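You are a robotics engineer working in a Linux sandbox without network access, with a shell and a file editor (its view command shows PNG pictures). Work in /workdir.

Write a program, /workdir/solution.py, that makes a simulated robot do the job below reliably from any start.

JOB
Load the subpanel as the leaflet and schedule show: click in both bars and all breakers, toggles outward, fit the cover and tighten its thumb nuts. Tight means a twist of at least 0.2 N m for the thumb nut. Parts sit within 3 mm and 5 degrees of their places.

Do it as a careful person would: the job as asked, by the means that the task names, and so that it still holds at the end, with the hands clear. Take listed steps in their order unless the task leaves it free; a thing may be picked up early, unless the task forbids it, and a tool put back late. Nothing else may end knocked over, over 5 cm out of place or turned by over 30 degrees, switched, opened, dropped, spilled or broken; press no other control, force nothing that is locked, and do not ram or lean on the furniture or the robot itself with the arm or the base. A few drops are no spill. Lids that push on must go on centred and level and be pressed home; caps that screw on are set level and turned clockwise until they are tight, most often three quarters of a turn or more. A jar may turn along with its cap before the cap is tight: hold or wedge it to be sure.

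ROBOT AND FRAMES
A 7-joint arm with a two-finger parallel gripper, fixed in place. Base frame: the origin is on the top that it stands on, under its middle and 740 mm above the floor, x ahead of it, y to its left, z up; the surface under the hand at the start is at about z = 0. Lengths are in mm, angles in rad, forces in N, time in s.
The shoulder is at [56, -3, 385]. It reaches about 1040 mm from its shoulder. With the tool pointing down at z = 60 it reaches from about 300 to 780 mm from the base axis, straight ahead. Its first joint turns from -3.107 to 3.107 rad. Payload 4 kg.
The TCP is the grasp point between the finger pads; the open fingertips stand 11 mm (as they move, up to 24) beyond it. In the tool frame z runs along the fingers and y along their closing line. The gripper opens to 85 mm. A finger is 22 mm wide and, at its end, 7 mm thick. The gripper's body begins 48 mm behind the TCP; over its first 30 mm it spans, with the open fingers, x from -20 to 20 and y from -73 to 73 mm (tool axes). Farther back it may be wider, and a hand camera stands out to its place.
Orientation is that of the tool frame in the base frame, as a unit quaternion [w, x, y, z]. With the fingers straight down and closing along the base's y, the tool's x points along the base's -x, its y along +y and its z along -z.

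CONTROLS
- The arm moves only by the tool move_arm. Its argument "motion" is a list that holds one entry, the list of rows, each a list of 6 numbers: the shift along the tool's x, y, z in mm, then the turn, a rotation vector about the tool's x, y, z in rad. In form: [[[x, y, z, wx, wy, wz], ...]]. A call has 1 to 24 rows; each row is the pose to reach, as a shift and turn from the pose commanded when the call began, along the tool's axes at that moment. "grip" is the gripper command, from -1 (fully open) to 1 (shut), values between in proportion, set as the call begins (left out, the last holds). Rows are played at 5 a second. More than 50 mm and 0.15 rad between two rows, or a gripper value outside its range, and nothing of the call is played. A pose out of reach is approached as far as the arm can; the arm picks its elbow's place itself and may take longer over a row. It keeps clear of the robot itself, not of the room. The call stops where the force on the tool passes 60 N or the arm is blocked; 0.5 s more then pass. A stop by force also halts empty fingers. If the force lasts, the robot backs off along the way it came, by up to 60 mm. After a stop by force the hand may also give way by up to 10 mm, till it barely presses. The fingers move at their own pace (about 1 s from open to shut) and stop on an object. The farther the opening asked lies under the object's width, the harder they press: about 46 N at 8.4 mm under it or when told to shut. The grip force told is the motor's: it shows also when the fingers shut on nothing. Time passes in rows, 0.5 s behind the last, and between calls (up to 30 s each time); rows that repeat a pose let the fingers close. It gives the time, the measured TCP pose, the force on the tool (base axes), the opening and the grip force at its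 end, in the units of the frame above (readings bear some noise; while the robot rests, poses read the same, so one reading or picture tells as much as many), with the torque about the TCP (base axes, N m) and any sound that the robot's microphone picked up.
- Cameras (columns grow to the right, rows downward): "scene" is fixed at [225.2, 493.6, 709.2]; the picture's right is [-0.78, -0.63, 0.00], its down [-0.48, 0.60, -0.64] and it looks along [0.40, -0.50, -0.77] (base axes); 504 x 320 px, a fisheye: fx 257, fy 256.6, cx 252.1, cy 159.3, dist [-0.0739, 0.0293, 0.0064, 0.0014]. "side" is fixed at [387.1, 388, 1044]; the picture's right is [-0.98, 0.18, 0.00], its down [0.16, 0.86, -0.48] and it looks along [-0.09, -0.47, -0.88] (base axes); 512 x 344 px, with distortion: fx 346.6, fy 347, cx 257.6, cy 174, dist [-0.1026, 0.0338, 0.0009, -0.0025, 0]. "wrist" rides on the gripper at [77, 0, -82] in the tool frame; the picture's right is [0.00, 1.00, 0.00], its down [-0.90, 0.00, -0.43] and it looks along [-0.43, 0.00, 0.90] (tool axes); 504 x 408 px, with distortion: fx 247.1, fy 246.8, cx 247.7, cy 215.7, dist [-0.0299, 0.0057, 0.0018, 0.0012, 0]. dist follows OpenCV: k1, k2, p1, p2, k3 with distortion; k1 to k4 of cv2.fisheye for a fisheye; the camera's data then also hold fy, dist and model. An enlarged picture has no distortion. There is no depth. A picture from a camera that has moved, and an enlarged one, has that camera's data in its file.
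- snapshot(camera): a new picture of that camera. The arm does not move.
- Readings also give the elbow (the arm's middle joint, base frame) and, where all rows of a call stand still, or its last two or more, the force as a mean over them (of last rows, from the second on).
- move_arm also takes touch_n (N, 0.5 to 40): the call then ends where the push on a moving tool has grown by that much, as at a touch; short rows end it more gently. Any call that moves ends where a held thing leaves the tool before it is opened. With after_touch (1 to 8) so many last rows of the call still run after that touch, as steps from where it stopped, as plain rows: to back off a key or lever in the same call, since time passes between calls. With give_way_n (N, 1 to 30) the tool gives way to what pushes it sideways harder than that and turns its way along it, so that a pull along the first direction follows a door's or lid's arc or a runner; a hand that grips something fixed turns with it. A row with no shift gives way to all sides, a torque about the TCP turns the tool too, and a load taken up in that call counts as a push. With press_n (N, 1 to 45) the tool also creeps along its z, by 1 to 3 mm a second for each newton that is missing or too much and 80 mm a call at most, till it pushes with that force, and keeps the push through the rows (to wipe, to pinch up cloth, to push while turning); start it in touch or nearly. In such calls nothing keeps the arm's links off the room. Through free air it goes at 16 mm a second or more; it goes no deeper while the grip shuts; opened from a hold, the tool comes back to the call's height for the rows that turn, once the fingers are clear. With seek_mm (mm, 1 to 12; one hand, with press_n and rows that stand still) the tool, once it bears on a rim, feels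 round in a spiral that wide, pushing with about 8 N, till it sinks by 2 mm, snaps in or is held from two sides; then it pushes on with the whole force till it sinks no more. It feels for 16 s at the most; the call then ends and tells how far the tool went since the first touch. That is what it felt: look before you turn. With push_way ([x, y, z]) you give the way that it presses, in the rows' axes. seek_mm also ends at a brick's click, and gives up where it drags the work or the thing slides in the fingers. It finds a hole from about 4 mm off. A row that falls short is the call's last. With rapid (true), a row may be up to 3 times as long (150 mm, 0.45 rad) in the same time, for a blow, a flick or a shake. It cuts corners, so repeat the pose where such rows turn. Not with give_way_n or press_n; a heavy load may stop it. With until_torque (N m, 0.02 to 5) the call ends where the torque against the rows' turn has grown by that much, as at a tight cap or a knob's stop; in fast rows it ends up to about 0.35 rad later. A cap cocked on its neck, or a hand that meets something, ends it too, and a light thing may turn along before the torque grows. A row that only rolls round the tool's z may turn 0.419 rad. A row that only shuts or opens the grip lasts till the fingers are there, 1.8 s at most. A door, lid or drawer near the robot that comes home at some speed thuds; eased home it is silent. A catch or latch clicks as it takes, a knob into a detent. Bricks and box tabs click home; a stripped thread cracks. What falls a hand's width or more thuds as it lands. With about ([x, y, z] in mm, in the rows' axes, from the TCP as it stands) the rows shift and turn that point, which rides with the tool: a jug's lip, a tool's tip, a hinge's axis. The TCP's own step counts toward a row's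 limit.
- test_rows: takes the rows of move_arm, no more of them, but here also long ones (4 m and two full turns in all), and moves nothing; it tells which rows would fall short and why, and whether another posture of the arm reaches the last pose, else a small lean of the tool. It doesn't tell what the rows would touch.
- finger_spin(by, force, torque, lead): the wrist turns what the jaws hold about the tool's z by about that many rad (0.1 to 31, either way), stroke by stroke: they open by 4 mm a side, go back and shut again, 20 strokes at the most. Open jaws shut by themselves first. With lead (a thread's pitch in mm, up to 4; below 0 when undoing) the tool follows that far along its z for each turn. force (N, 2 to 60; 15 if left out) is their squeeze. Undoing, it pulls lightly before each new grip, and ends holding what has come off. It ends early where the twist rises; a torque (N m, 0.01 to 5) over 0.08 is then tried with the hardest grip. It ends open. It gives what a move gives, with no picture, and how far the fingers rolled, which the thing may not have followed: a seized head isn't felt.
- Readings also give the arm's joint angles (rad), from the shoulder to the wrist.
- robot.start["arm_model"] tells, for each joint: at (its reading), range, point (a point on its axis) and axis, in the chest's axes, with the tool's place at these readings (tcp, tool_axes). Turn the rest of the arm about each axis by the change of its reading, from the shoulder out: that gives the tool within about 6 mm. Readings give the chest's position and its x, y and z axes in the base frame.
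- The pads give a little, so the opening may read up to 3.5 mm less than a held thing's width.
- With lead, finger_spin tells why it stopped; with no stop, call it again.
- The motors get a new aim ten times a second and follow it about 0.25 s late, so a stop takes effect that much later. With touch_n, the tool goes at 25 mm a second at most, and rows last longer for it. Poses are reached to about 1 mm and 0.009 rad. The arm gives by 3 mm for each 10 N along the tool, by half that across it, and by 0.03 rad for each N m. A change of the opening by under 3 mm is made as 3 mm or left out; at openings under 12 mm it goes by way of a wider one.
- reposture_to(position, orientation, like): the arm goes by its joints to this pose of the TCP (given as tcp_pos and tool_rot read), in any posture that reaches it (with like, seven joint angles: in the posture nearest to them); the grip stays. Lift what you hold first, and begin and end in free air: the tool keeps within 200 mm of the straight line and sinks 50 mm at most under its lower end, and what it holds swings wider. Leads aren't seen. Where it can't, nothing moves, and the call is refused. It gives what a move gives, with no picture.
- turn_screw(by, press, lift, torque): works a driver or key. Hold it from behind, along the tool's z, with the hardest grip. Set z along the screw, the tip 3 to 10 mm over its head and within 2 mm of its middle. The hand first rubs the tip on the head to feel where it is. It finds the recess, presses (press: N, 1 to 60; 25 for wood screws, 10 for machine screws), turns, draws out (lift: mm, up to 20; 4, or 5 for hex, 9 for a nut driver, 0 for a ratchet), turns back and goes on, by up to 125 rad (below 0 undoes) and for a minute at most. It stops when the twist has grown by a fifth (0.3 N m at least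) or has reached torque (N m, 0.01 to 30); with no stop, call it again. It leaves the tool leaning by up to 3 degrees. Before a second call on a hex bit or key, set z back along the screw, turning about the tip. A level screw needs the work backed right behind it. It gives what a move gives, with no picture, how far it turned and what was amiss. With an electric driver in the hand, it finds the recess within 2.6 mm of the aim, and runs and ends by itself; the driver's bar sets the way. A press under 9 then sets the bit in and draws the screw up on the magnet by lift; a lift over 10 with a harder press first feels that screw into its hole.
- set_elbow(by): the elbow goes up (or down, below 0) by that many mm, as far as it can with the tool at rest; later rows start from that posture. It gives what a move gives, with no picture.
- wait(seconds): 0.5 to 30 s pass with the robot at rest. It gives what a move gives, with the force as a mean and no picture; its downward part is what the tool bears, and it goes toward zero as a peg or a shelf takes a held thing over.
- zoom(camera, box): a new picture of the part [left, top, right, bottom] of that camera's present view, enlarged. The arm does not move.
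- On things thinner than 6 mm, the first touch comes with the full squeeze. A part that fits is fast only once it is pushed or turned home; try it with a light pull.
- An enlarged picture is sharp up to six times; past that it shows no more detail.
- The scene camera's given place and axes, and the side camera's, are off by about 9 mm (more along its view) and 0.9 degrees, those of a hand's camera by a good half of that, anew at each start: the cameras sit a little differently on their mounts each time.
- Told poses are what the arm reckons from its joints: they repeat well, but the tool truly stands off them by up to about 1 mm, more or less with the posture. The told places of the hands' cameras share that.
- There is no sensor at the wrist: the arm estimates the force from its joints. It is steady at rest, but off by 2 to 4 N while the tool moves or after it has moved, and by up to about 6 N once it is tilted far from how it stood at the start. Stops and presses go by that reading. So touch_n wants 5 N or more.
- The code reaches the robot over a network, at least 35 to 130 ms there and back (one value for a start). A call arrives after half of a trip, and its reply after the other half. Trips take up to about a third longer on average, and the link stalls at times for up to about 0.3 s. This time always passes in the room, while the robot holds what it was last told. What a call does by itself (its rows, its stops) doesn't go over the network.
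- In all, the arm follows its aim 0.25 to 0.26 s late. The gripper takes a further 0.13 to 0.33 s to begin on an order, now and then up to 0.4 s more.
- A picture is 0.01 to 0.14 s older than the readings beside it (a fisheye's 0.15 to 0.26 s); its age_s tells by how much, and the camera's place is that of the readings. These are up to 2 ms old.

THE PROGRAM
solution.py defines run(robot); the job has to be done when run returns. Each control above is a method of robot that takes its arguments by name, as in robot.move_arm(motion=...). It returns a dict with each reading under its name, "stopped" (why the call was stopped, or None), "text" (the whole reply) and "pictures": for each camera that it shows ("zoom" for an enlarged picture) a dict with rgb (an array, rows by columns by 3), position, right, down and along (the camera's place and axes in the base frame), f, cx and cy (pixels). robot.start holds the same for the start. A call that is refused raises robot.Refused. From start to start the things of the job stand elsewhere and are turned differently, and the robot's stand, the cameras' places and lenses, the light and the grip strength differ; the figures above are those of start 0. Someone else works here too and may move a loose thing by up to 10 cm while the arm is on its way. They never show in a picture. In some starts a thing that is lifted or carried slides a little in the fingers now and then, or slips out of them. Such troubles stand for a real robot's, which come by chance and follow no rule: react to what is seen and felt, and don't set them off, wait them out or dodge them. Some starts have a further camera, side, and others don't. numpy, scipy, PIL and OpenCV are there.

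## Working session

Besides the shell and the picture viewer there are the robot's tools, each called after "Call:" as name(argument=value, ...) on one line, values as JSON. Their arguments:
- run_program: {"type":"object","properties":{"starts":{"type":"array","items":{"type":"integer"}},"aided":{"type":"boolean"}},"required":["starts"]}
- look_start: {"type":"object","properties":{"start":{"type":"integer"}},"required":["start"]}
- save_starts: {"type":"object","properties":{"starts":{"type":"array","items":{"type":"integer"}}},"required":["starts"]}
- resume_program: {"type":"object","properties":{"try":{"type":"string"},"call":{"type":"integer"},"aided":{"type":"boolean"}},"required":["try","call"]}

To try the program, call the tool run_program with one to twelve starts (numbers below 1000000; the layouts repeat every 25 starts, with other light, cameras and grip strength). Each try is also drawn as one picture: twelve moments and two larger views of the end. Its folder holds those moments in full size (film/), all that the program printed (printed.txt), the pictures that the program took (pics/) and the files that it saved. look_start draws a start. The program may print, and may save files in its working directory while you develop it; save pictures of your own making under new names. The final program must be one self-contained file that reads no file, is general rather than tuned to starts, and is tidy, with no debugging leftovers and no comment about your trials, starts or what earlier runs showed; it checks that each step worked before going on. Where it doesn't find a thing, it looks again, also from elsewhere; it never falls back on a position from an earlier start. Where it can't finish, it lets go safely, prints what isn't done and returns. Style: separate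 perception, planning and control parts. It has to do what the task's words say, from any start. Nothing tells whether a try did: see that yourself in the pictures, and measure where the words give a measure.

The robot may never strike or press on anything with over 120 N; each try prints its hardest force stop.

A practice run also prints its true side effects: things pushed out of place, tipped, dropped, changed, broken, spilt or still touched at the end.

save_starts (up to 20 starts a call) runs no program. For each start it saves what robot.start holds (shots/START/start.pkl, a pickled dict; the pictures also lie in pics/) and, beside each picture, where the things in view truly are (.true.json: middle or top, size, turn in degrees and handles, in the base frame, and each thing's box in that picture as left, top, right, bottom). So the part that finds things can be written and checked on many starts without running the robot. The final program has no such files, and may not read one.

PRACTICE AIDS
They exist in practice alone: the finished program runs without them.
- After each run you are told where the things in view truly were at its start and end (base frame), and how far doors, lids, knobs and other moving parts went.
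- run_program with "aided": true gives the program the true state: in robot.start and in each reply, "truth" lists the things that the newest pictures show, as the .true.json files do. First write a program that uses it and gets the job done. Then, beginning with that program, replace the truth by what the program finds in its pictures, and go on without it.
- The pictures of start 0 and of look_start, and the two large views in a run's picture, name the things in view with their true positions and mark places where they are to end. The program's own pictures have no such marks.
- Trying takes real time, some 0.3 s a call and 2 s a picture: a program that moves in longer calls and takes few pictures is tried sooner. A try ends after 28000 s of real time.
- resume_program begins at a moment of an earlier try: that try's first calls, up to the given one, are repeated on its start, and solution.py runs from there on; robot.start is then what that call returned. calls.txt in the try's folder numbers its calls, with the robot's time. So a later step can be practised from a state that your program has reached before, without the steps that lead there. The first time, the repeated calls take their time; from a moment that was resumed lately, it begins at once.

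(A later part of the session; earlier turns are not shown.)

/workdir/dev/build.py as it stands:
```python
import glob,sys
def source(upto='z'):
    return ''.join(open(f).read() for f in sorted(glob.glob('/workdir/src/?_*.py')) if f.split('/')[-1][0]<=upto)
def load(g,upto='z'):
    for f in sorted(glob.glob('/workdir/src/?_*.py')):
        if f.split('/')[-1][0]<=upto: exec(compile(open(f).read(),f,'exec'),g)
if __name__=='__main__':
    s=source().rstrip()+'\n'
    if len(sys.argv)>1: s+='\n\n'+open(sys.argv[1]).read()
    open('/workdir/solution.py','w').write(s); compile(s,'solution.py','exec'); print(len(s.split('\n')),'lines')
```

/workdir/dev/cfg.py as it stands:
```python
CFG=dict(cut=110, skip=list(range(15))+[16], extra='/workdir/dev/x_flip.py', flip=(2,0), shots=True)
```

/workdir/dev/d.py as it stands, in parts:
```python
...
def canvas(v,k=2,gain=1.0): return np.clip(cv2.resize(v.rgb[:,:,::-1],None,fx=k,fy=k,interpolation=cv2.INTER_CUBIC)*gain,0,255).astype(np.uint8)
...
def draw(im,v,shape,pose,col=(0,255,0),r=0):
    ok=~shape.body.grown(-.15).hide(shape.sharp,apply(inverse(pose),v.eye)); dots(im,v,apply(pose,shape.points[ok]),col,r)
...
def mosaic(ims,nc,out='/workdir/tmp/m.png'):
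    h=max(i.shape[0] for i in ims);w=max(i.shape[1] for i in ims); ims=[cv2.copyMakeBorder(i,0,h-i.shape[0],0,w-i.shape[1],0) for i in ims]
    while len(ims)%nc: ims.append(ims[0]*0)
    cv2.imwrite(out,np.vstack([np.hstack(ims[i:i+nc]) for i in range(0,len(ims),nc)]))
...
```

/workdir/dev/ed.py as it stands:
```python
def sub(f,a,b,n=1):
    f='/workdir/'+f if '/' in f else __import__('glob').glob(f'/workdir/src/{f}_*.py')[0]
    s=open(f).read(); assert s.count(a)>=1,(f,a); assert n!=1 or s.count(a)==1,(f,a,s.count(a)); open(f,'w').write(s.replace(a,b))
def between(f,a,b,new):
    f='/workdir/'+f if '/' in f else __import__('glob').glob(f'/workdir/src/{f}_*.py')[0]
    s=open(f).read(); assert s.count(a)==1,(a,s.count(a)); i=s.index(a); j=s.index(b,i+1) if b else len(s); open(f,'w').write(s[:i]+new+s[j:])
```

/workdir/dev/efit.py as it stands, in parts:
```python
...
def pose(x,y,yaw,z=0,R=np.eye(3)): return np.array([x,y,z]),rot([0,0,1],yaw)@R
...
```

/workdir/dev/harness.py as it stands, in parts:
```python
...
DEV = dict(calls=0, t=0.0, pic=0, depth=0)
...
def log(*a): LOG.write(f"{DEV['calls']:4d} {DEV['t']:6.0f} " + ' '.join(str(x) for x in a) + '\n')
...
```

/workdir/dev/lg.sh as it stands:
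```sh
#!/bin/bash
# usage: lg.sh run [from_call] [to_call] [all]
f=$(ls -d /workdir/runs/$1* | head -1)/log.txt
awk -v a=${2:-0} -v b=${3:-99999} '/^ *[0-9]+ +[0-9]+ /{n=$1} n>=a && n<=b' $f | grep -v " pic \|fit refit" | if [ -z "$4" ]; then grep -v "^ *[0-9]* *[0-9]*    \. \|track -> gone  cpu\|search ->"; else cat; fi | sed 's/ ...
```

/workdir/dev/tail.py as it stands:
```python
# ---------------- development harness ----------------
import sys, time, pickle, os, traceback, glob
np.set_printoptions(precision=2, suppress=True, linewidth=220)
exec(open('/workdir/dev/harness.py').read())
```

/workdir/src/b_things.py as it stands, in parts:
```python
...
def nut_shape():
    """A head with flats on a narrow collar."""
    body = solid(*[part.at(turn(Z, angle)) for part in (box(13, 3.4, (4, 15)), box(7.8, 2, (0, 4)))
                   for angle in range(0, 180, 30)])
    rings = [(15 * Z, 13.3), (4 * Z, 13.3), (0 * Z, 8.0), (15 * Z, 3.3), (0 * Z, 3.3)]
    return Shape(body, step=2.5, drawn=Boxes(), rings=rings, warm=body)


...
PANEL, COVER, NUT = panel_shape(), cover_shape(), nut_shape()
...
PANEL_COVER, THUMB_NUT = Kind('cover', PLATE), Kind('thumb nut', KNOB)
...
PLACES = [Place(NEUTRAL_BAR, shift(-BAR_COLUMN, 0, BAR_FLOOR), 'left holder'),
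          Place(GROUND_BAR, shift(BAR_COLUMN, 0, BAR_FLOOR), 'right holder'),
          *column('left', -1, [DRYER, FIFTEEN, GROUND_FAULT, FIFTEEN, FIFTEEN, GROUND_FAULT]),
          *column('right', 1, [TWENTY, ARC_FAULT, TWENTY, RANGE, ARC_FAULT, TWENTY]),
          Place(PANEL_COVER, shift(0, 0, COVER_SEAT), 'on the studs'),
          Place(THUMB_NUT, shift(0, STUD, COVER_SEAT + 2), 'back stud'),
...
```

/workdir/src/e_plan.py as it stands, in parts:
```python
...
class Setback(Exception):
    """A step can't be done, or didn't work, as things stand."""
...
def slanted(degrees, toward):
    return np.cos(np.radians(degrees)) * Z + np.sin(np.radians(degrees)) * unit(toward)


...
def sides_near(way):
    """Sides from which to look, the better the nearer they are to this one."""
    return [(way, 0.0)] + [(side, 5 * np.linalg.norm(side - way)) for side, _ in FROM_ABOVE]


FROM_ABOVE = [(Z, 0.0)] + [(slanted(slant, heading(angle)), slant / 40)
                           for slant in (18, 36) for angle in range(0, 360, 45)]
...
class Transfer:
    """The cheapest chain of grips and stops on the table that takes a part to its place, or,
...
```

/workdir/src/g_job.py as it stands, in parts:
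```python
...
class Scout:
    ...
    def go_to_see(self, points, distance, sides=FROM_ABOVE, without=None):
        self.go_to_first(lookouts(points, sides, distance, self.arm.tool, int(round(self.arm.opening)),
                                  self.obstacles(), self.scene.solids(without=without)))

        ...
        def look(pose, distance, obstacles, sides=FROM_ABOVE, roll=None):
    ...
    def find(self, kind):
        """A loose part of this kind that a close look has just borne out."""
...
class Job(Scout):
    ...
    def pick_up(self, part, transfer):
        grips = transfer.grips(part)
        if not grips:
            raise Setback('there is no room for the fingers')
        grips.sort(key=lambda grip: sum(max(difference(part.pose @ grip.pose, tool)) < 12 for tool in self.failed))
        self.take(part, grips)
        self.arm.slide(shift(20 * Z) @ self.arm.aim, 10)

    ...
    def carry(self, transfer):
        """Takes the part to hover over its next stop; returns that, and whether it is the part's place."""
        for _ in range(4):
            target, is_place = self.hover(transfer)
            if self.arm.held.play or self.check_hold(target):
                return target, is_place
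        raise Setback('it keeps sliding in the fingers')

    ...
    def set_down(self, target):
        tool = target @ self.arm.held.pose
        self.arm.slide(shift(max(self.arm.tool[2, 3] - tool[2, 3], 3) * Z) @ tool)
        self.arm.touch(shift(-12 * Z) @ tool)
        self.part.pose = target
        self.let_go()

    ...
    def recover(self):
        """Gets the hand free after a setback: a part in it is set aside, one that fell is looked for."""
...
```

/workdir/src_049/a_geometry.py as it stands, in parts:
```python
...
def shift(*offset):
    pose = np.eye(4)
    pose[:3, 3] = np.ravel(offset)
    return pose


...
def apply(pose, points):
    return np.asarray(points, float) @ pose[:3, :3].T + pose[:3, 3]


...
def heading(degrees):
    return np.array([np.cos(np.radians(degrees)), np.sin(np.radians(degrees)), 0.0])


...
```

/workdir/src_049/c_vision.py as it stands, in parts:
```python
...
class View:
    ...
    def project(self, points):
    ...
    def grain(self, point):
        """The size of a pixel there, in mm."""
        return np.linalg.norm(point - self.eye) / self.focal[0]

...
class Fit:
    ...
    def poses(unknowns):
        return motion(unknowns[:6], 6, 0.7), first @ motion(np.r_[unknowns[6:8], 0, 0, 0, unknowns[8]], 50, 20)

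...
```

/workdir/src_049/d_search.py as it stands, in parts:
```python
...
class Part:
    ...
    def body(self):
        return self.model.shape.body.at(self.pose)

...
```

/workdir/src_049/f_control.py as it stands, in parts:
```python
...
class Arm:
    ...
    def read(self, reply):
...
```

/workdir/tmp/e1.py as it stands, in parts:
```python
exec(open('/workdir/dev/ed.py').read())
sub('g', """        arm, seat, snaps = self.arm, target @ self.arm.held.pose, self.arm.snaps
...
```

Call:
run_program(starts=[420,421,422,423])

```text
start 420: the program ran to its end; ended at 243 s after 98 calls; force stops 0; side effects: none; picture: runs/050_start420/film.png
truly, at the start (base frame, mm): subpanel middle [289.0, 141.0, 42.0], turned -89.0 degrees; panel cover middle [291.0, -202.0, 9.0], turned -75.0 degrees; neutral bar middle [477.0, -42.0, 9.0], turned -1.0 degrees; ground bar middle [546.0, -127.0, 7.0], turned 173.0 degrees; dryer breaker middle [368.0, 394.0, 25.0], turned -37.0 degrees; fifteen amp breaker middle [206.0, 661.0, 12.0], turned 15.0 degrees; ground fault breaker middle [495.0, 456.0, 12.0], turned -109.0 degrees; fifteen amp breaker middle [242.0, 608.0, 12.0], turned -131.0 degrees; fifteen amp breaker middle [121.0, 350.0, 12.0], turned -96.0 degrees; ground fault breaker middle [484.0, 119.0, 12.0], turned 134.0 degrees; twenty amp breaker middle [267.0, 471.0, 12.0], turned 104.0 degrees; arc fault breaker middle [158.0, 475.0, 12.0], turned -69.0 degrees; twenty amp breaker middle [499.0, 622.0, 12.0], turned 84.0 degrees; range breaker middle [370.0, 553.0, 34.0], turned -81.0 degrees; arc fault breaker middle [233.0, 353.0, 12.0], turned 56.0 degrees; twenty amp breaker middle [372.0, 673.0, 12.0], turned -118.0 degrees
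truly, at the end (base frame, mm): subpanel middle [289.0, 141.0, 42.0], turned -89.0 degrees; panel cover middle [291.0, -202.0, 9.0], turned -75.0 degrees; neutral bar middle [477.0, -42.0, 9.0], turned -1.0 degrees; ground bar middle [546.0, -127.0, 7.0], turned 173.0 degrees; dryer breaker middle [368.0, 394.0, 25.0], turned -37.0 degrees; fifteen amp breaker middle [206.0, 661.0, 12.0], turned 15.0 degrees; ground fault breaker middle [495.0, 456.0, 12.0], turned -109.0 degrees; fifteen amp breaker middle [242.0, 608.0, 12.0], turned -131.0 degrees; fifteen amp breaker middle [121.0, 350.0, 12.0], turned -96.0 degrees; ground fault breaker middle [484.0, 119.0, 12.0], turned 134.0 degrees; twenty amp breaker middle [267.0, 471.0, 12.0], turned 104.0 degrees; arc fault breaker middle [158.0, 475.0, 12.0], turned -69.0 degrees; twenty amp breaker middle [499.0, 622.0, 12.0], turned 84.0 degrees; range breaker middle [370.0, 553.0, 34.0], turned -81.0 degrees; arc fault breaker middle [233.0, 353.0, 12.0], turned 56.0 degrees; twenty amp breaker middle [372.0, 673.0, 12.0], turned -118.0 degrees
Stopped: it is no longer where it was. Not done: thumb nut (back stud); thumb nut (front stud)
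step 15 t=243 real=257

start 421: the program ran to its end; ended at 241 s after 99 calls; force stops 0; side effects: none; picture: runs/050_start421/film.png
truly, at the start (base frame, mm): subpanel middle [310.0, 150.0, 42.0], turned -90.0 degrees; panel cover middle [236.0, -241.0, 9.0], turned 88.0 degrees; neutral bar middle [288.0, -52.0, 7.0], turned -80.0 degrees; ground bar middle [486.0, -209.0, 7.0], turned -15.0 degrees; dryer breaker middle [464.0, 510.0, 25.0], turned -15.0 degrees; fifteen amp breaker middle [74.0, 343.0, 12.0], turned -28.0 degrees; ground fault breaker middle [204.0, 364.0, 34.0], turned -97.0 degrees; fifteen amp breaker middle [231.0, 579.0, 12.0], turned 53.0 degrees; fifteen amp breaker middle [327.0, 592.0, 12.0], turned 32.0 degrees; ground fault breaker middle [477.0, 142.0, 12.0], turned -101.0 degrees; twenty amp breaker middle [110.0, 576.0, 12.0], turned 50.0 degrees; arc fault breaker middle [397.0, 428.0, 12.0], turned 37.0 degrees; twenty amp breaker middle [302.0, 467.0, 12.0], turned -71.0 degrees; range breaker middle [461.0, 648.0, 25.0], turned 171.0 degrees; arc fault breaker middle [270.0, 357.0, 34.0], turned -115.0 degrees; twenty amp breaker middle [403.0, 348.0, 12.0], turned -156.0 degrees
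truly, at the end (base frame, mm): subpanel middle [310.0, 150.0, 42.0], turned -90.0 degrees; panel cover middle [236.0, -241.0, 9.0], turned 88.0 degrees; neutral bar middle [288.0, -52.0, 7.0], turned -80.0 degrees; ground bar middle [486.0, -209.0, 7.0], turned -15.0 degrees; dryer breaker middle [464.0, 510.0, 25.0], turned -15.0 degrees; fifteen amp breaker middle [74.0, 343.0, 12.0], turned -28.0 degrees; ground fault breaker middle [204.0, 364.0, 34.0], turned -97.0 degrees; fifteen amp breaker middle [231.0, 579.0, 12.0], turned 53.0 degrees; fifteen amp breaker middle [327.0, 592.0, 12.0], turned 32.0 degrees; ground fault breaker middle [477.0, 142.0, 12.0], turned -101.0 degrees; twenty amp breaker middle [110.0, 576.0, 12.0], turned 50.0 degrees; arc fault breaker middle [397.0, 428.0, 12.0], turned 37.0 degrees; twenty amp breaker middle [302.0, 467.0, 12.0], turned -71.0 degrees; range breaker middle [461.0, 648.0, 25.0], turned 171.0 degrees; arc fault breaker middle [270.0, 357.0, 34.0], turned -115.0 degrees; twenty amp breaker middle [403.0, 348.0, 12.0], turned -156.0 degrees
Stopped: it is no longer where it was. Not done: thumb nut (back stud); thumb nut (front stud)
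step 15 t=240 real=254

start 422: the program ran to its end; ended at 505 s after 220 calls; force stops 0; side effects: none; picture: runs/050_start422/film.png
truly, at the start (base frame, mm): subpanel middle [292.0, 195.0, 42.0], turned -88.0 degrees; panel cover middle [274.0, -157.0, 9.0], turned -85.0 degrees; neutral bar middle [504.0, -47.0, 9.0], turned 5.0 degrees; ground bar middle [500.0, -338.0, 7.0], turned 128.0 degrees; dryer breaker middle [411.0, 509.0, 25.0], turned -2.0 degrees; fifteen amp breaker middle [41.0, 659.0, 12.0], turned 24.0 degrees; ground fault breaker middle [64.0, 310.0, 12.0], turned -9.0 degrees; fifteen amp breaker middle [382.0, 378.0, 34.0], turned 11.0 degrees; fifteen amp breaker middle [372.0, 424.0, 12.0], turned -5.0 degrees; ground fault breaker middle [103.0, 455.0, 12.0], turned 171.0 degrees; twenty amp breaker middle [277.0, 431.0, 12.0], turned -172.0 degrees; arc fault breaker middle [153.0, 622.0, 12.0], turned 85.0 degrees; twenty amp breaker middle [368.0, 630.0, 34.0], turned -94.0 degrees; range breaker middle [448.0, 657.0, 25.0], turned 108.0 degrees; arc fault breaker middle [256.0, 553.0, 12.0], turned -54.0 degrees; twenty amp breaker middle [269.0, 746.0, 12.0], turned -176.0 degrees
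truly, at the end (base frame, mm): subpanel middle [292.0, 195.0, 42.0], turned -88.0 degrees; panel cover middle [274.0, -157.0, 9.0], turned -85.0 degrees; neutral bar middle [504.0, -47.0, 9.0], turned 5.0 degrees; ground bar middle [500.0, -338.0, 7.0], turned 128.0 degrees; dryer breaker middle [411.0, 509.0, 25.0], turned -2.0 degrees; fifteen amp breaker middle [41.0, 659.0, 12.0], turned 24.0 degrees; ground fault breaker middle [64.0, 310.0, 12.0], turned -9.0 degrees; fifteen amp breaker middle [382.0, 378.0, 34.0], turned 11.0 degrees; fifteen amp breaker middle [372.0, 424.0, 12.0], turned -5.0 degrees; ground fault breaker middle [103.0, 455.0, 12.0], turned 171.0 degrees; twenty amp breaker middle [277.0, 431.0, 12.0], turned -172.0 degrees; arc fault breaker middle [153.0, 622.0, 12.0], turned 85.0 degrees; twenty amp breaker middle [368.0, 630.0, 34.0], turned -94.0 degrees; range breaker middle [448.0, 657.0, 25.0], turned 108.0 degrees; arc fault breaker middle [256.0, 553.0, 12.0], turned -54.0 degrees; twenty amp breaker middle [269.0, 746.0, 12.0], turned -176.0 degrees
step 15 t=505 real=556

start 423: the program ran to its end; ended at 273 s after 123 calls; force stops 0; side effects: none; picture: runs/050_start423/film.png
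truly, at the start (base frame, mm): subpanel middle [291.0, 192.0, 42.0], turned -89.0 degrees; panel cover middle [300.0, -147.0, 9.0], turned -86.0 degrees; neutral bar middle [599.0, -80.0, 7.0], turned -98.0 degrees; ground bar middle [504.0, -289.0, 7.0], turned 45.0 degrees; dryer breaker middle [439.0, 535.0, 25.0], turned -44.0 degrees; fifteen amp breaker middle [58.0, 473.0, 12.0], turned 45.0 degrees; ground fault breaker middle [184.0, 412.0, 12.0], turned 115.0 degrees; fifteen amp breaker middle [383.0, 410.0, 12.0], turned -94.0 degrees; fifteen amp breaker middle [284.0, 398.0, 12.0], turned -24.0 degrees; ground fault breaker middle [506.0, 493.0, 12.0], turned 151.0 degrees; twenty amp breaker middle [288.0, 556.0, 12.0], turned 158.0 degrees; arc fault breaker middle [467.0, 399.0, 12.0], turned 140.0 degrees; twenty amp breaker middle [499.0, 666.0, 12.0], turned -129.0 degrees; range breaker middle [171.0, 734.0, 25.0], turned 26.0 degrees; arc fault breaker middle [307.0, 665.0, 12.0], turned 97.0 degrees; twenty amp breaker middle [103.0, 606.0, 12.0], turned 160.0 degrees
truly, at the end (base frame, mm): subpanel middle [291.0, 192.0, 42.0], turned -89.0 degrees; panel cover middle [300.0, -147.0, 9.0], turned -86.0 degrees; neutral bar middle [599.0, -80.0, 7.0], turned -98.0 degrees; ground bar middle [504.0, -289.0, 7.0], turned 45.0 degrees; dryer breaker middle [439.0, 535.0, 25.0], turned -44.0 degrees; fifteen amp breaker middle [58.0, 473.0, 12.0], turned 45.0 degrees; ground fault breaker middle [184.0, 412.0, 12.0], turned 115.0 degrees; fifteen amp breaker middle [383.0, 410.0, 12.0], turned -94.0 degrees; fifteen amp breaker middle [284.0, 398.0, 12.0], turned -24.0 degrees; ground fault breaker middle [506.0, 493.0, 12.0], turned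 151.0 degrees; twenty amp breaker middle [288.0, 556.0, 12.0], turned 158.0 degrees; arc fault breaker middle [467.0, 399.0, 12.0], turned 140.0 degrees; twenty amp breaker middle [499.0, 666.0, 12.0], turned -129.0 degrees; range breaker middle [171.0, 734.0, 25.0], turned 26.0 degrees; arc fault breaker middle [307.0, 665.0, 12.0], turned 97.0 degrees; twenty amp breaker middle [103.0, 606.0, 12.0], turned 160.0 degrees
Stopped: there is no room for the fingers. Not done: thumb nut (back stud); thumb nut (front stud)
step 15 t=273 real=297
```

```bash
cd /workdir && for s in 420 421 422 423; do echo == $s; dev/lg.sh 050_start$s | awk '/inspect <thumb/{p=1} p' | cut -c1-150 | head -44; done; cat > tmp/f1.py <<'E'
import sys,re; sys.path.insert(0,'/workdir/dev'); from d import *
def crop(im,v,P,k,h=130):
    c=(v.project(P)*k).astype(int); im=cv2.copyMakeBorder(im,h,h,h,h,0); return im[c[1]:c[1]+2*h,c[0]:c[0]+2*h]
ims=[]
for r in sorted(glob.glob(f'/workdir/runs/{sys.argv[1]}_*')):
    name=r.split('/')[-1]; row=[]
    for l in open(r+'/log.txt'):
        if 'SHOT' in l and ' up ' not in l:
            w=l.split(); n=int(w[4]); T=np.vstack([np.array(w[5:],float).reshape(3,4),[0,0,0,1]]); v=RV(name,n); P=apply(T,NUT.middle)
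            k=4.5*v.grain(P); a=canvas(v,k); draw(a,v,NUT,T); row.append(crop(a,v,P,k))
    ims+=(row+[row[0]*0]*6)[:6]
mosaic(ims,6)
E
python tmp/f1.py 050
```

```text
== 420
 79 189 inspect <thumb nut [ 667 -119 7] +z s=0.81 g=1.3>
 84 217 inspect -> <thumb nut [ 667 -119 7] +z s=0.84 g=0.2> cpu=3.0
 87 221 SHOT up 87 -0.045 0.999 0.0 666.675 -0.999 -0.045 0.0 -119.32 0.0 0.0 1.0 0.0
 91 228 SHOT up 91 -0.045 0.999 0.0 666.675 -0.999 -0.045 0.0 -119.32 0.0 0.0 1.0 0.0
 94 233 SHOT up 94 -0.045 0.999 0.0 666.675 -0.999 -0.045 0.0 -119.32 0.0 0.0 1.0 0.0
 94 233 pick_up <thumb nut [ 667 -119 7] +z s=0.84 g=0.2>
 97 240 fit take s=0.04 seen=0.73 [-3.7 -0.8 0.5 0. -0. 0. ]
 97 240 SETBACK it is no longer where it was
 97 240 PRINT Stopped: it is no longer where it was. Not done: thumb nut (back stud); thumb nut (front stud)
 98 243 PRINT step 15 t=243 real=257
== 421
 79 186 inspect <thumb nut [489 46 8] +z s=0.76 g=1.4>
 84 214 inspect -> <thumb nut [489 46 8] +z s=0.67 g=0.2> cpu=1.9
 87 217 SHOT up 87 -0.26 0.966 0.0 488.638 -0.966 -0.26 0.0 45.709 0.0 0.0 1.0 0.0
 90 221 SHOT up 90 -0.26 0.966 0.0 488.638 -0.966 -0.26 0.0 45.709 0.0 0.0 1.0 0.0
 94 227 SHOT up 94 -0.26 0.966 0.0 488.638 -0.966 -0.26 0.0 45.709 0.0 0.0 1.0 0.0
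 94 227 pick_up <thumb nut [489 46 8] +z s=0.67 g=0.2>
 98 238 fit take s=0.05 seen=0.67 [ 5.7 -1.3 0.7 -0. -0. -0. ]
 98 238 SETBACK it is no longer where it was
 98 238 PRINT Stopped: it is no longer where it was. Not done: thumb nut (back stud); thumb nut (front stud)
 99 240 PRINT step 15 t=240 real=254
== 422
 77 177 inspect <thumb nut [473 347 7] +z s=0.72 g=1.3>
 80 199 inspect -> <thumb nut [474 348 7] +z s=0.86 g=0.2> cpu=3.1
 83 203 SHOT up 83 -0.907 0.422 0.0 473.667 -0.422 -0.907 0.0 347.592 0.0 0.0 1.0 0.0
 86 207 SHOT up 86 -0.907 0.422 0.0 473.667 -0.422 -0.907 0.0 347.592 0.0 0.0 1.0 0.0
 89 211 SHOT up 89 -0.907 0.422 0.0 473.667 -0.422 -0.907 0.0 347.592 0.0 0.0 1.0 0.0
 89 211 pick_up <thumb nut [474 348 7] +z s=0.86 g=0.2>
 92 221 fit take s=0.87 seen=0.65 [ 0.1 0. -0.2 0. 0. 0. ]
 97 228 pick_up -> w=25 tilt=45 cpu=2.6
 100 235 in_hand s=0.88 seen=0.45 w=169 [-0.2 -3.7 -0.4 0. 0. -0. ] 
 100 235 carry -> place=False tilt=45 cpu=0.6
 100 235 set_down 
 102 239 let_go snaps=0 pops=0
 107 245 SHOT rim 107 0.0 -0.0 1.0 -4.427 1.0 0.0 -0.0 507.438 0.0 1.0 0.0 13.0
 110 249 SHOT rim 110 0.0 -0.0 1.0 -4.427 1.0 0.0 -0.0 507.438 0.0 1.0 0.0 13.0
 113 253 SHOT rim 113 0.0 -0.0 1.0 -4.427 1.0 0.0 -0.0 507.438 0.0 1.0 0.0 13.0
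 113 253 pick_up <thumb nut [ 3 507 13] +y s=0.86 g=0.2>
 115 260 fit take s=0.75 seen=0.90 [ 0.8 -0.3 0.2 -0. 0.3 0. ]
 120 266 pick_up -> w=26 tilt=30 cpu=2.0
 122 274 carry -> place=False tilt=60 cpu=0.1
 122 274 set_down 
 124 278 let_go snaps=0 pops=0
 129 283 SHOT over 129 0.0 1.0 0.0 3.073 1.0 -0.0 -0.0 507.438 0.0 0.0 -1.0 15.0
 132 286 SHOT over 132 0.0 1.0 0.0 3.073 1.0 -0.0 -0.0 507.438 0.0 0.0 -1.0 15.0
 135 290 SHOT over 135 0.0 1.0 0.0 3.073 1.0 -0.0 -0.0 507.438 0.0 0.0 -1.0 15.0
 135 290 fill ===== 15 thumb nut back stud
 135 290 inspect <thumb nut [ 513 -183 7] +z s=0.66 g=1.5>
 139 299 inspect -> <thumb nut [ 512 -182 8] +z s=0.69 g=0.2> cpu=2.4
 139 299 pick_up <thumb nut [ 512 -182 8] +z s=0.69 g=0.2>
 141 304 fit take s=0.85 seen=0.66 [ 0.8 -0.4 -0.1 -0. -0. 0. ]
 146 310 pick_up -> w=25 tilt=0 cpu=0.1
 149 317 in_hand s=0.83 seen=0.48 w=172 [ 0.5 -0.6 -0.1 0. 0. 0. ] 
 149 317 carry -> place=True tilt=0 cpu=0.4
 149 317 install 
 149 317 fit install s=0.21 seen=0.11 [ 0.4 0.1 0.6 0.1 0. -0. ]
 151 320 let_go snaps=0 pops=0
 159 340 twist -> False len=265 od=False z=104.1 cpu=0.0
 166 360 twist -> False len=265 od=False z=102.9 cpu=0.0
 174 383 twist -> False len=265 od=False z=103.4 cpu=0.0
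 181 404 twist -> False len=265 od=False z=101.9 cpu=0.0
 188 424 twist -> False len=265 od=False z=101.7 cpu=0.0
 195 445 twist -> False len=265 od=False z=100.2 cpu=0.0
 202 464 twist -> False len=265 od=False z=99.3 cpu=0.0
 209 484 twist -> False len=265 od=False z=98.6 cpu=0.0
 217 498 twist -> True len=265 od=False z=98.3 cpu=0.0
== 423
 76 168 inspect <thumb nut [483 -78 8] +z s=0.74 g=1.5>
 80 197 inspect -> <thumb nut [482 -78 8] +z s=0.77 g=0.2> cpu=5.0
 83 203 SHOT up 83 0.996 0.091 0.0 482.306 -0.091 0.996 0.0 -77.623 0.0 0.0 1.0 0.0
 86 207 SHOT up 86 0.996 0.091 0.0 482.306 -0.091 0.996 0.0 -77.623 0.0 0.0 1.0 0.0
 91 215 SHOT up 91 0.996 0.091 0.0 482.306 -0.091 0.996 0.0 -77.623 0.0 0.0 1.0 0.0
 91 215 pick_up <thumb nut [482 -78 8] +z s=0.77 g=0.2>
 95 224 fit take s=0.85 seen=0.79 [-0.3 0.2 0.2 -0. 0. 0. ]
 100 230 pick_up -> w=25 tilt=40 cpu=0.1
 105 242 in_hand s=0.87 seen=0.58 w=218 [-0.8 -0.1 0.2 0. -0. 0. ] 
 105 242 carry -> place=False tilt=50 cpu=0.5
 105 242 set_down 
 107 246 let_go snaps=0 pops=0
 112 251 SHOT rim 112 -0.866 0.0 0.5 494.761 -0.5 -0.0 -0.866 -137.827 0.0 -1.0 0.0 13.0
 117 260 SHOT rim 117 -0.866 0.0 0.5 494.761 -0.5 -0.0 -0.866 -137.827 0.0 -1.0 0.0 13.0
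 122 267 SHOT rim 122 -0.866 0.0 0.5 494.761 -0.5 -0.0 -0.866 -137.827 0.0 -1.0 0.0 13.0
 122 267 pick_up <thumb nut [ 499 -144 13] -y s=0.77 g=0.2>
 122 267 SETBACK there is no room for the fingers
 122 267 PRINT Stopped: there is no room for the fingers. Not done: thumb nut (back stud); thumb nut (front stud)
 123 273 PRINT step 15 t=273 real=297Traceback (most recent call last):
  File "/workdir/tmp/f1.py", line 11, in <module>
    ims+=(row+[row[0]*0]*6)[:6]
               ~~~^^^
IndexError: list index out of range
```

View /workdir/tmp/m.png

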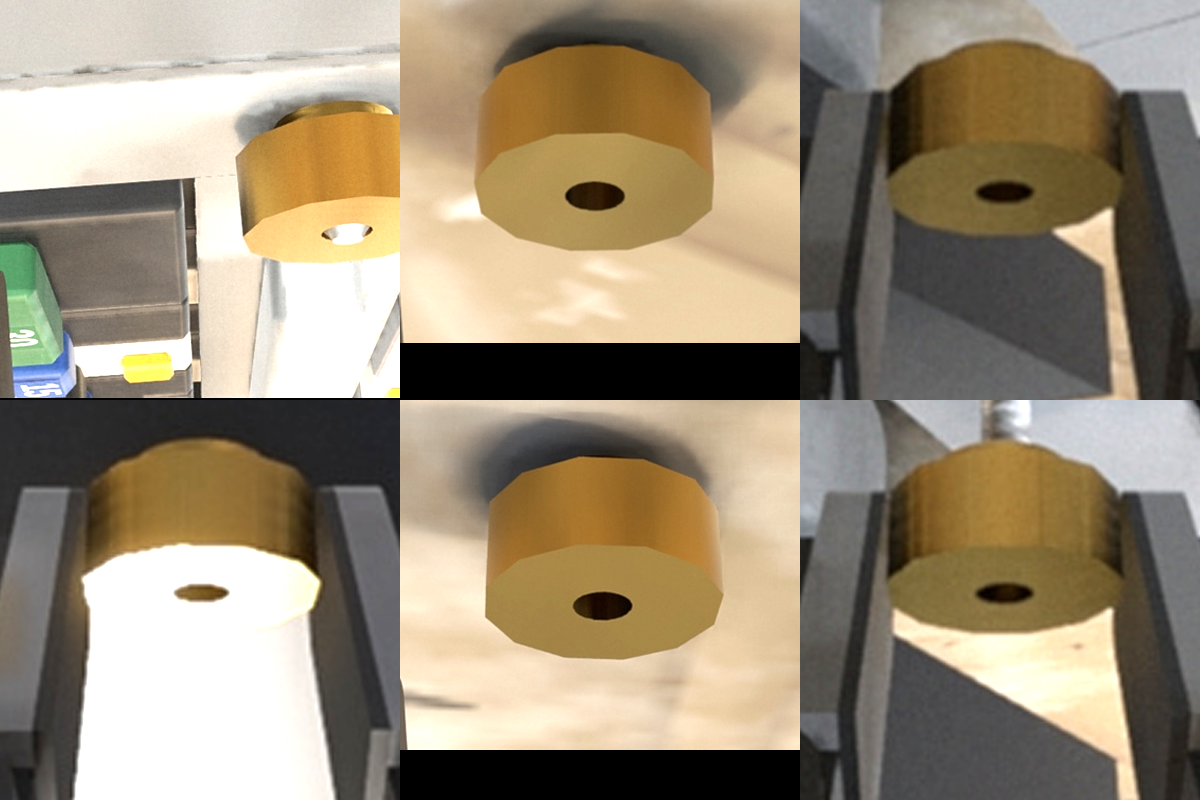

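```bash
cd /workdir && sed -i 's/    ims+=(row+\[row\[0\]\*0\]\*6)\[:6\]/    ims+=(row+[row[0]*0]*6)[:6] if row else []/' tmp/f1.py && cat >> tmp/f1.py <<'E'
if len(sys.argv)>2:
    for run,n in (('050_start420',94),('050_start420',97),('050_start421',94),('050_start421',98),('050_start422',115),('050_start422',100)):
        v=RV(run,n); ims.append(cv2.resize(canvas(v,1),(260,210)))
    mosaic(ims,6)
E
python tmp/f1.py 050 x
```

```text
(no output)
```

View /workdir/tmp/m.png

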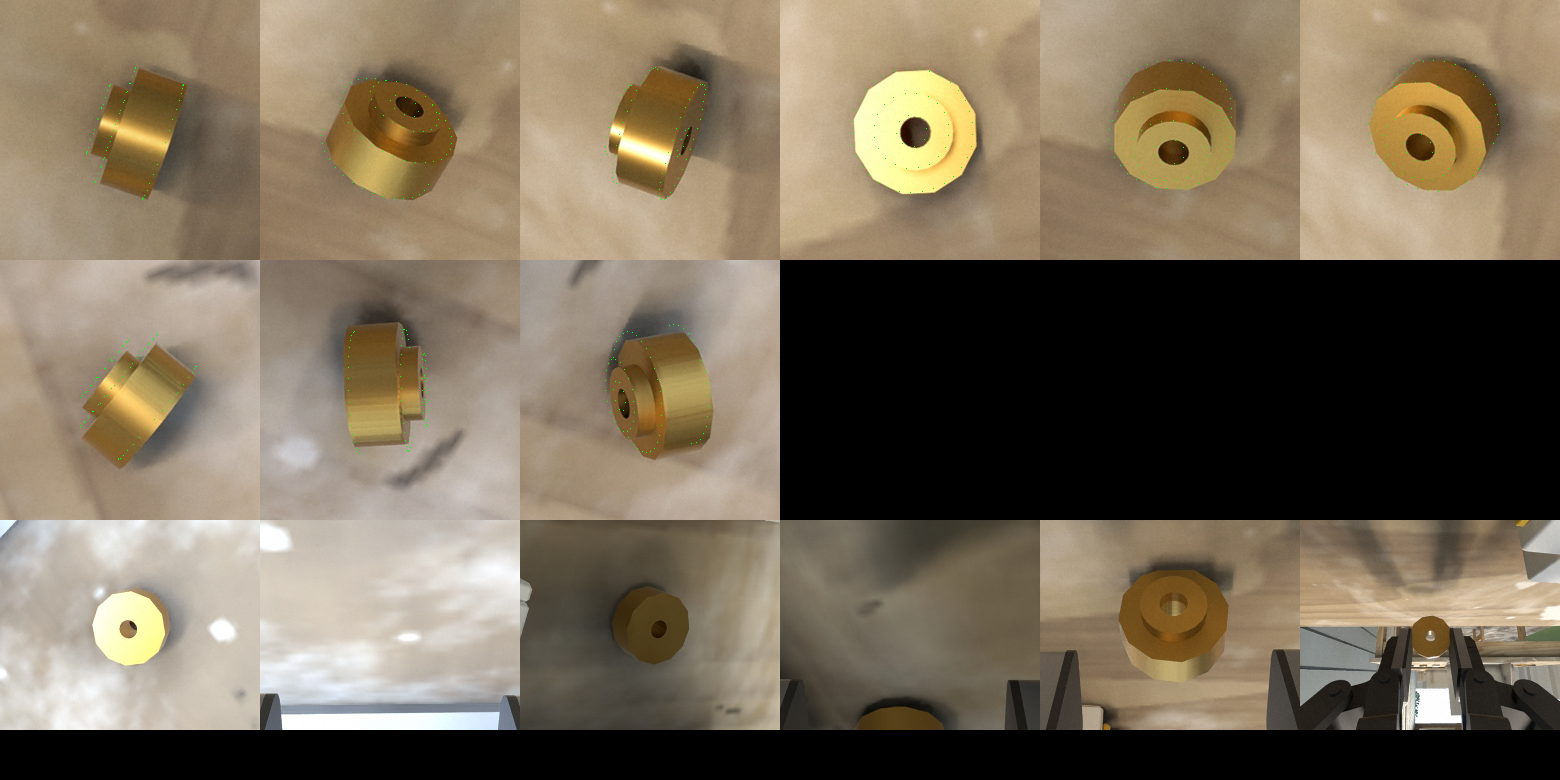

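```bash
cd /workdir && python - <<'E'
exec(open('/workdir/dev/ed.py').read())
sub('b',"rings = [(15 * Z, 13.3), (4 * Z, 13.3), (0 * Z, 8.0), (15 * Z, 3.3), (0 * Z, 3.3)]","rings = [(15 * Z, 13.3), (4 * Z, 13.3), (4 * Z, 8.0), (0 * Z, 8.0), (15 * Z, 3.3), (0 * Z, 3.3)]")
E
cat > dev/x_flip.py <<'E'
# dev hook: turn nuts over before the job gets to them
_complete = Job.complete
def _shots(self, part, tag):
    corners = part.body.corners()
    for way, dist in ((None, 260), (slanted(36, heading(200)), 240), (slanted(36, heading(70)), 240)):
        with suppress(Setback):
            self.go_to_see(corners, dist, FROM_ABOVE if way is None else sides_near(way), without=part)
            self.arm.look(); v = self.arm.look(corners, 25); log('SHOT', tag, v.n, *part.pose[:3].ravel().round(3))
def _flip(self, part, ups):
    for n in range(3):
        if abs(part.pose[2, 2] - ups) < 0.1: return
        t = Transfer(self.scene, part, None); toll = t.remaining.copy(); goal = abs(t.poses[:, 2, 2] - ups) < 0.1
        t.remaining = np.where(goal, toll, np.inf)
        for _ in range(3):
            t.once_held = (t.costs + t.remaining[:, None]).min(0); t.remaining = np.where(goal, toll, toll + (t.costs + t.once_held).min(1))
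        self.pick_up(part, t); self.set_down(self.carry(t)[0])
        if CFG.get('shots'): _shots(self, part, {0: 'rim', -1: 'over', 1: 'up'}[round(part.pose[2, 2])])
def complete(self, place):
    k = PLACES.index(place)
    if k == 15:
        DEV['step'] = k
        for ups in CFG['flip']:
            for _ in range(4):
                try:
                    others = [p for p in self.scene.loose if p in DEV.setdefault('flipped', [])]
                    cands = self.scene.candidates
                    self.scene.candidates = lambda *a, **kw: [p for p in cands(*a, **kw) if all(np.linalg.norm(p.middle - q.middle) > 20 for q in DEV['flipped'])]
                    try: part = self.find(THUMB_NUT)
                    finally: del self.scene.candidates
                    _flip(self, part, ups); DEV['flipped'].append(copy(part))
                    part.pose, part.score = shift(part.middle * (X + Y)), 0.0
                    break
                except Setback: self.recover()
        if CFG.get('only'): raise Setback('flipped')
    return _complete(self, place)
Job.complete = complete
E
echo "CFG=dict(cut=60, skip=list(range(15)), extra='/workdir/dev/x_flip.py', flip=(-1,-1), shots=True, only=True)" > dev/cfg.py; python dev/build.py dev/tail.py
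```

```text
2361 lines
```

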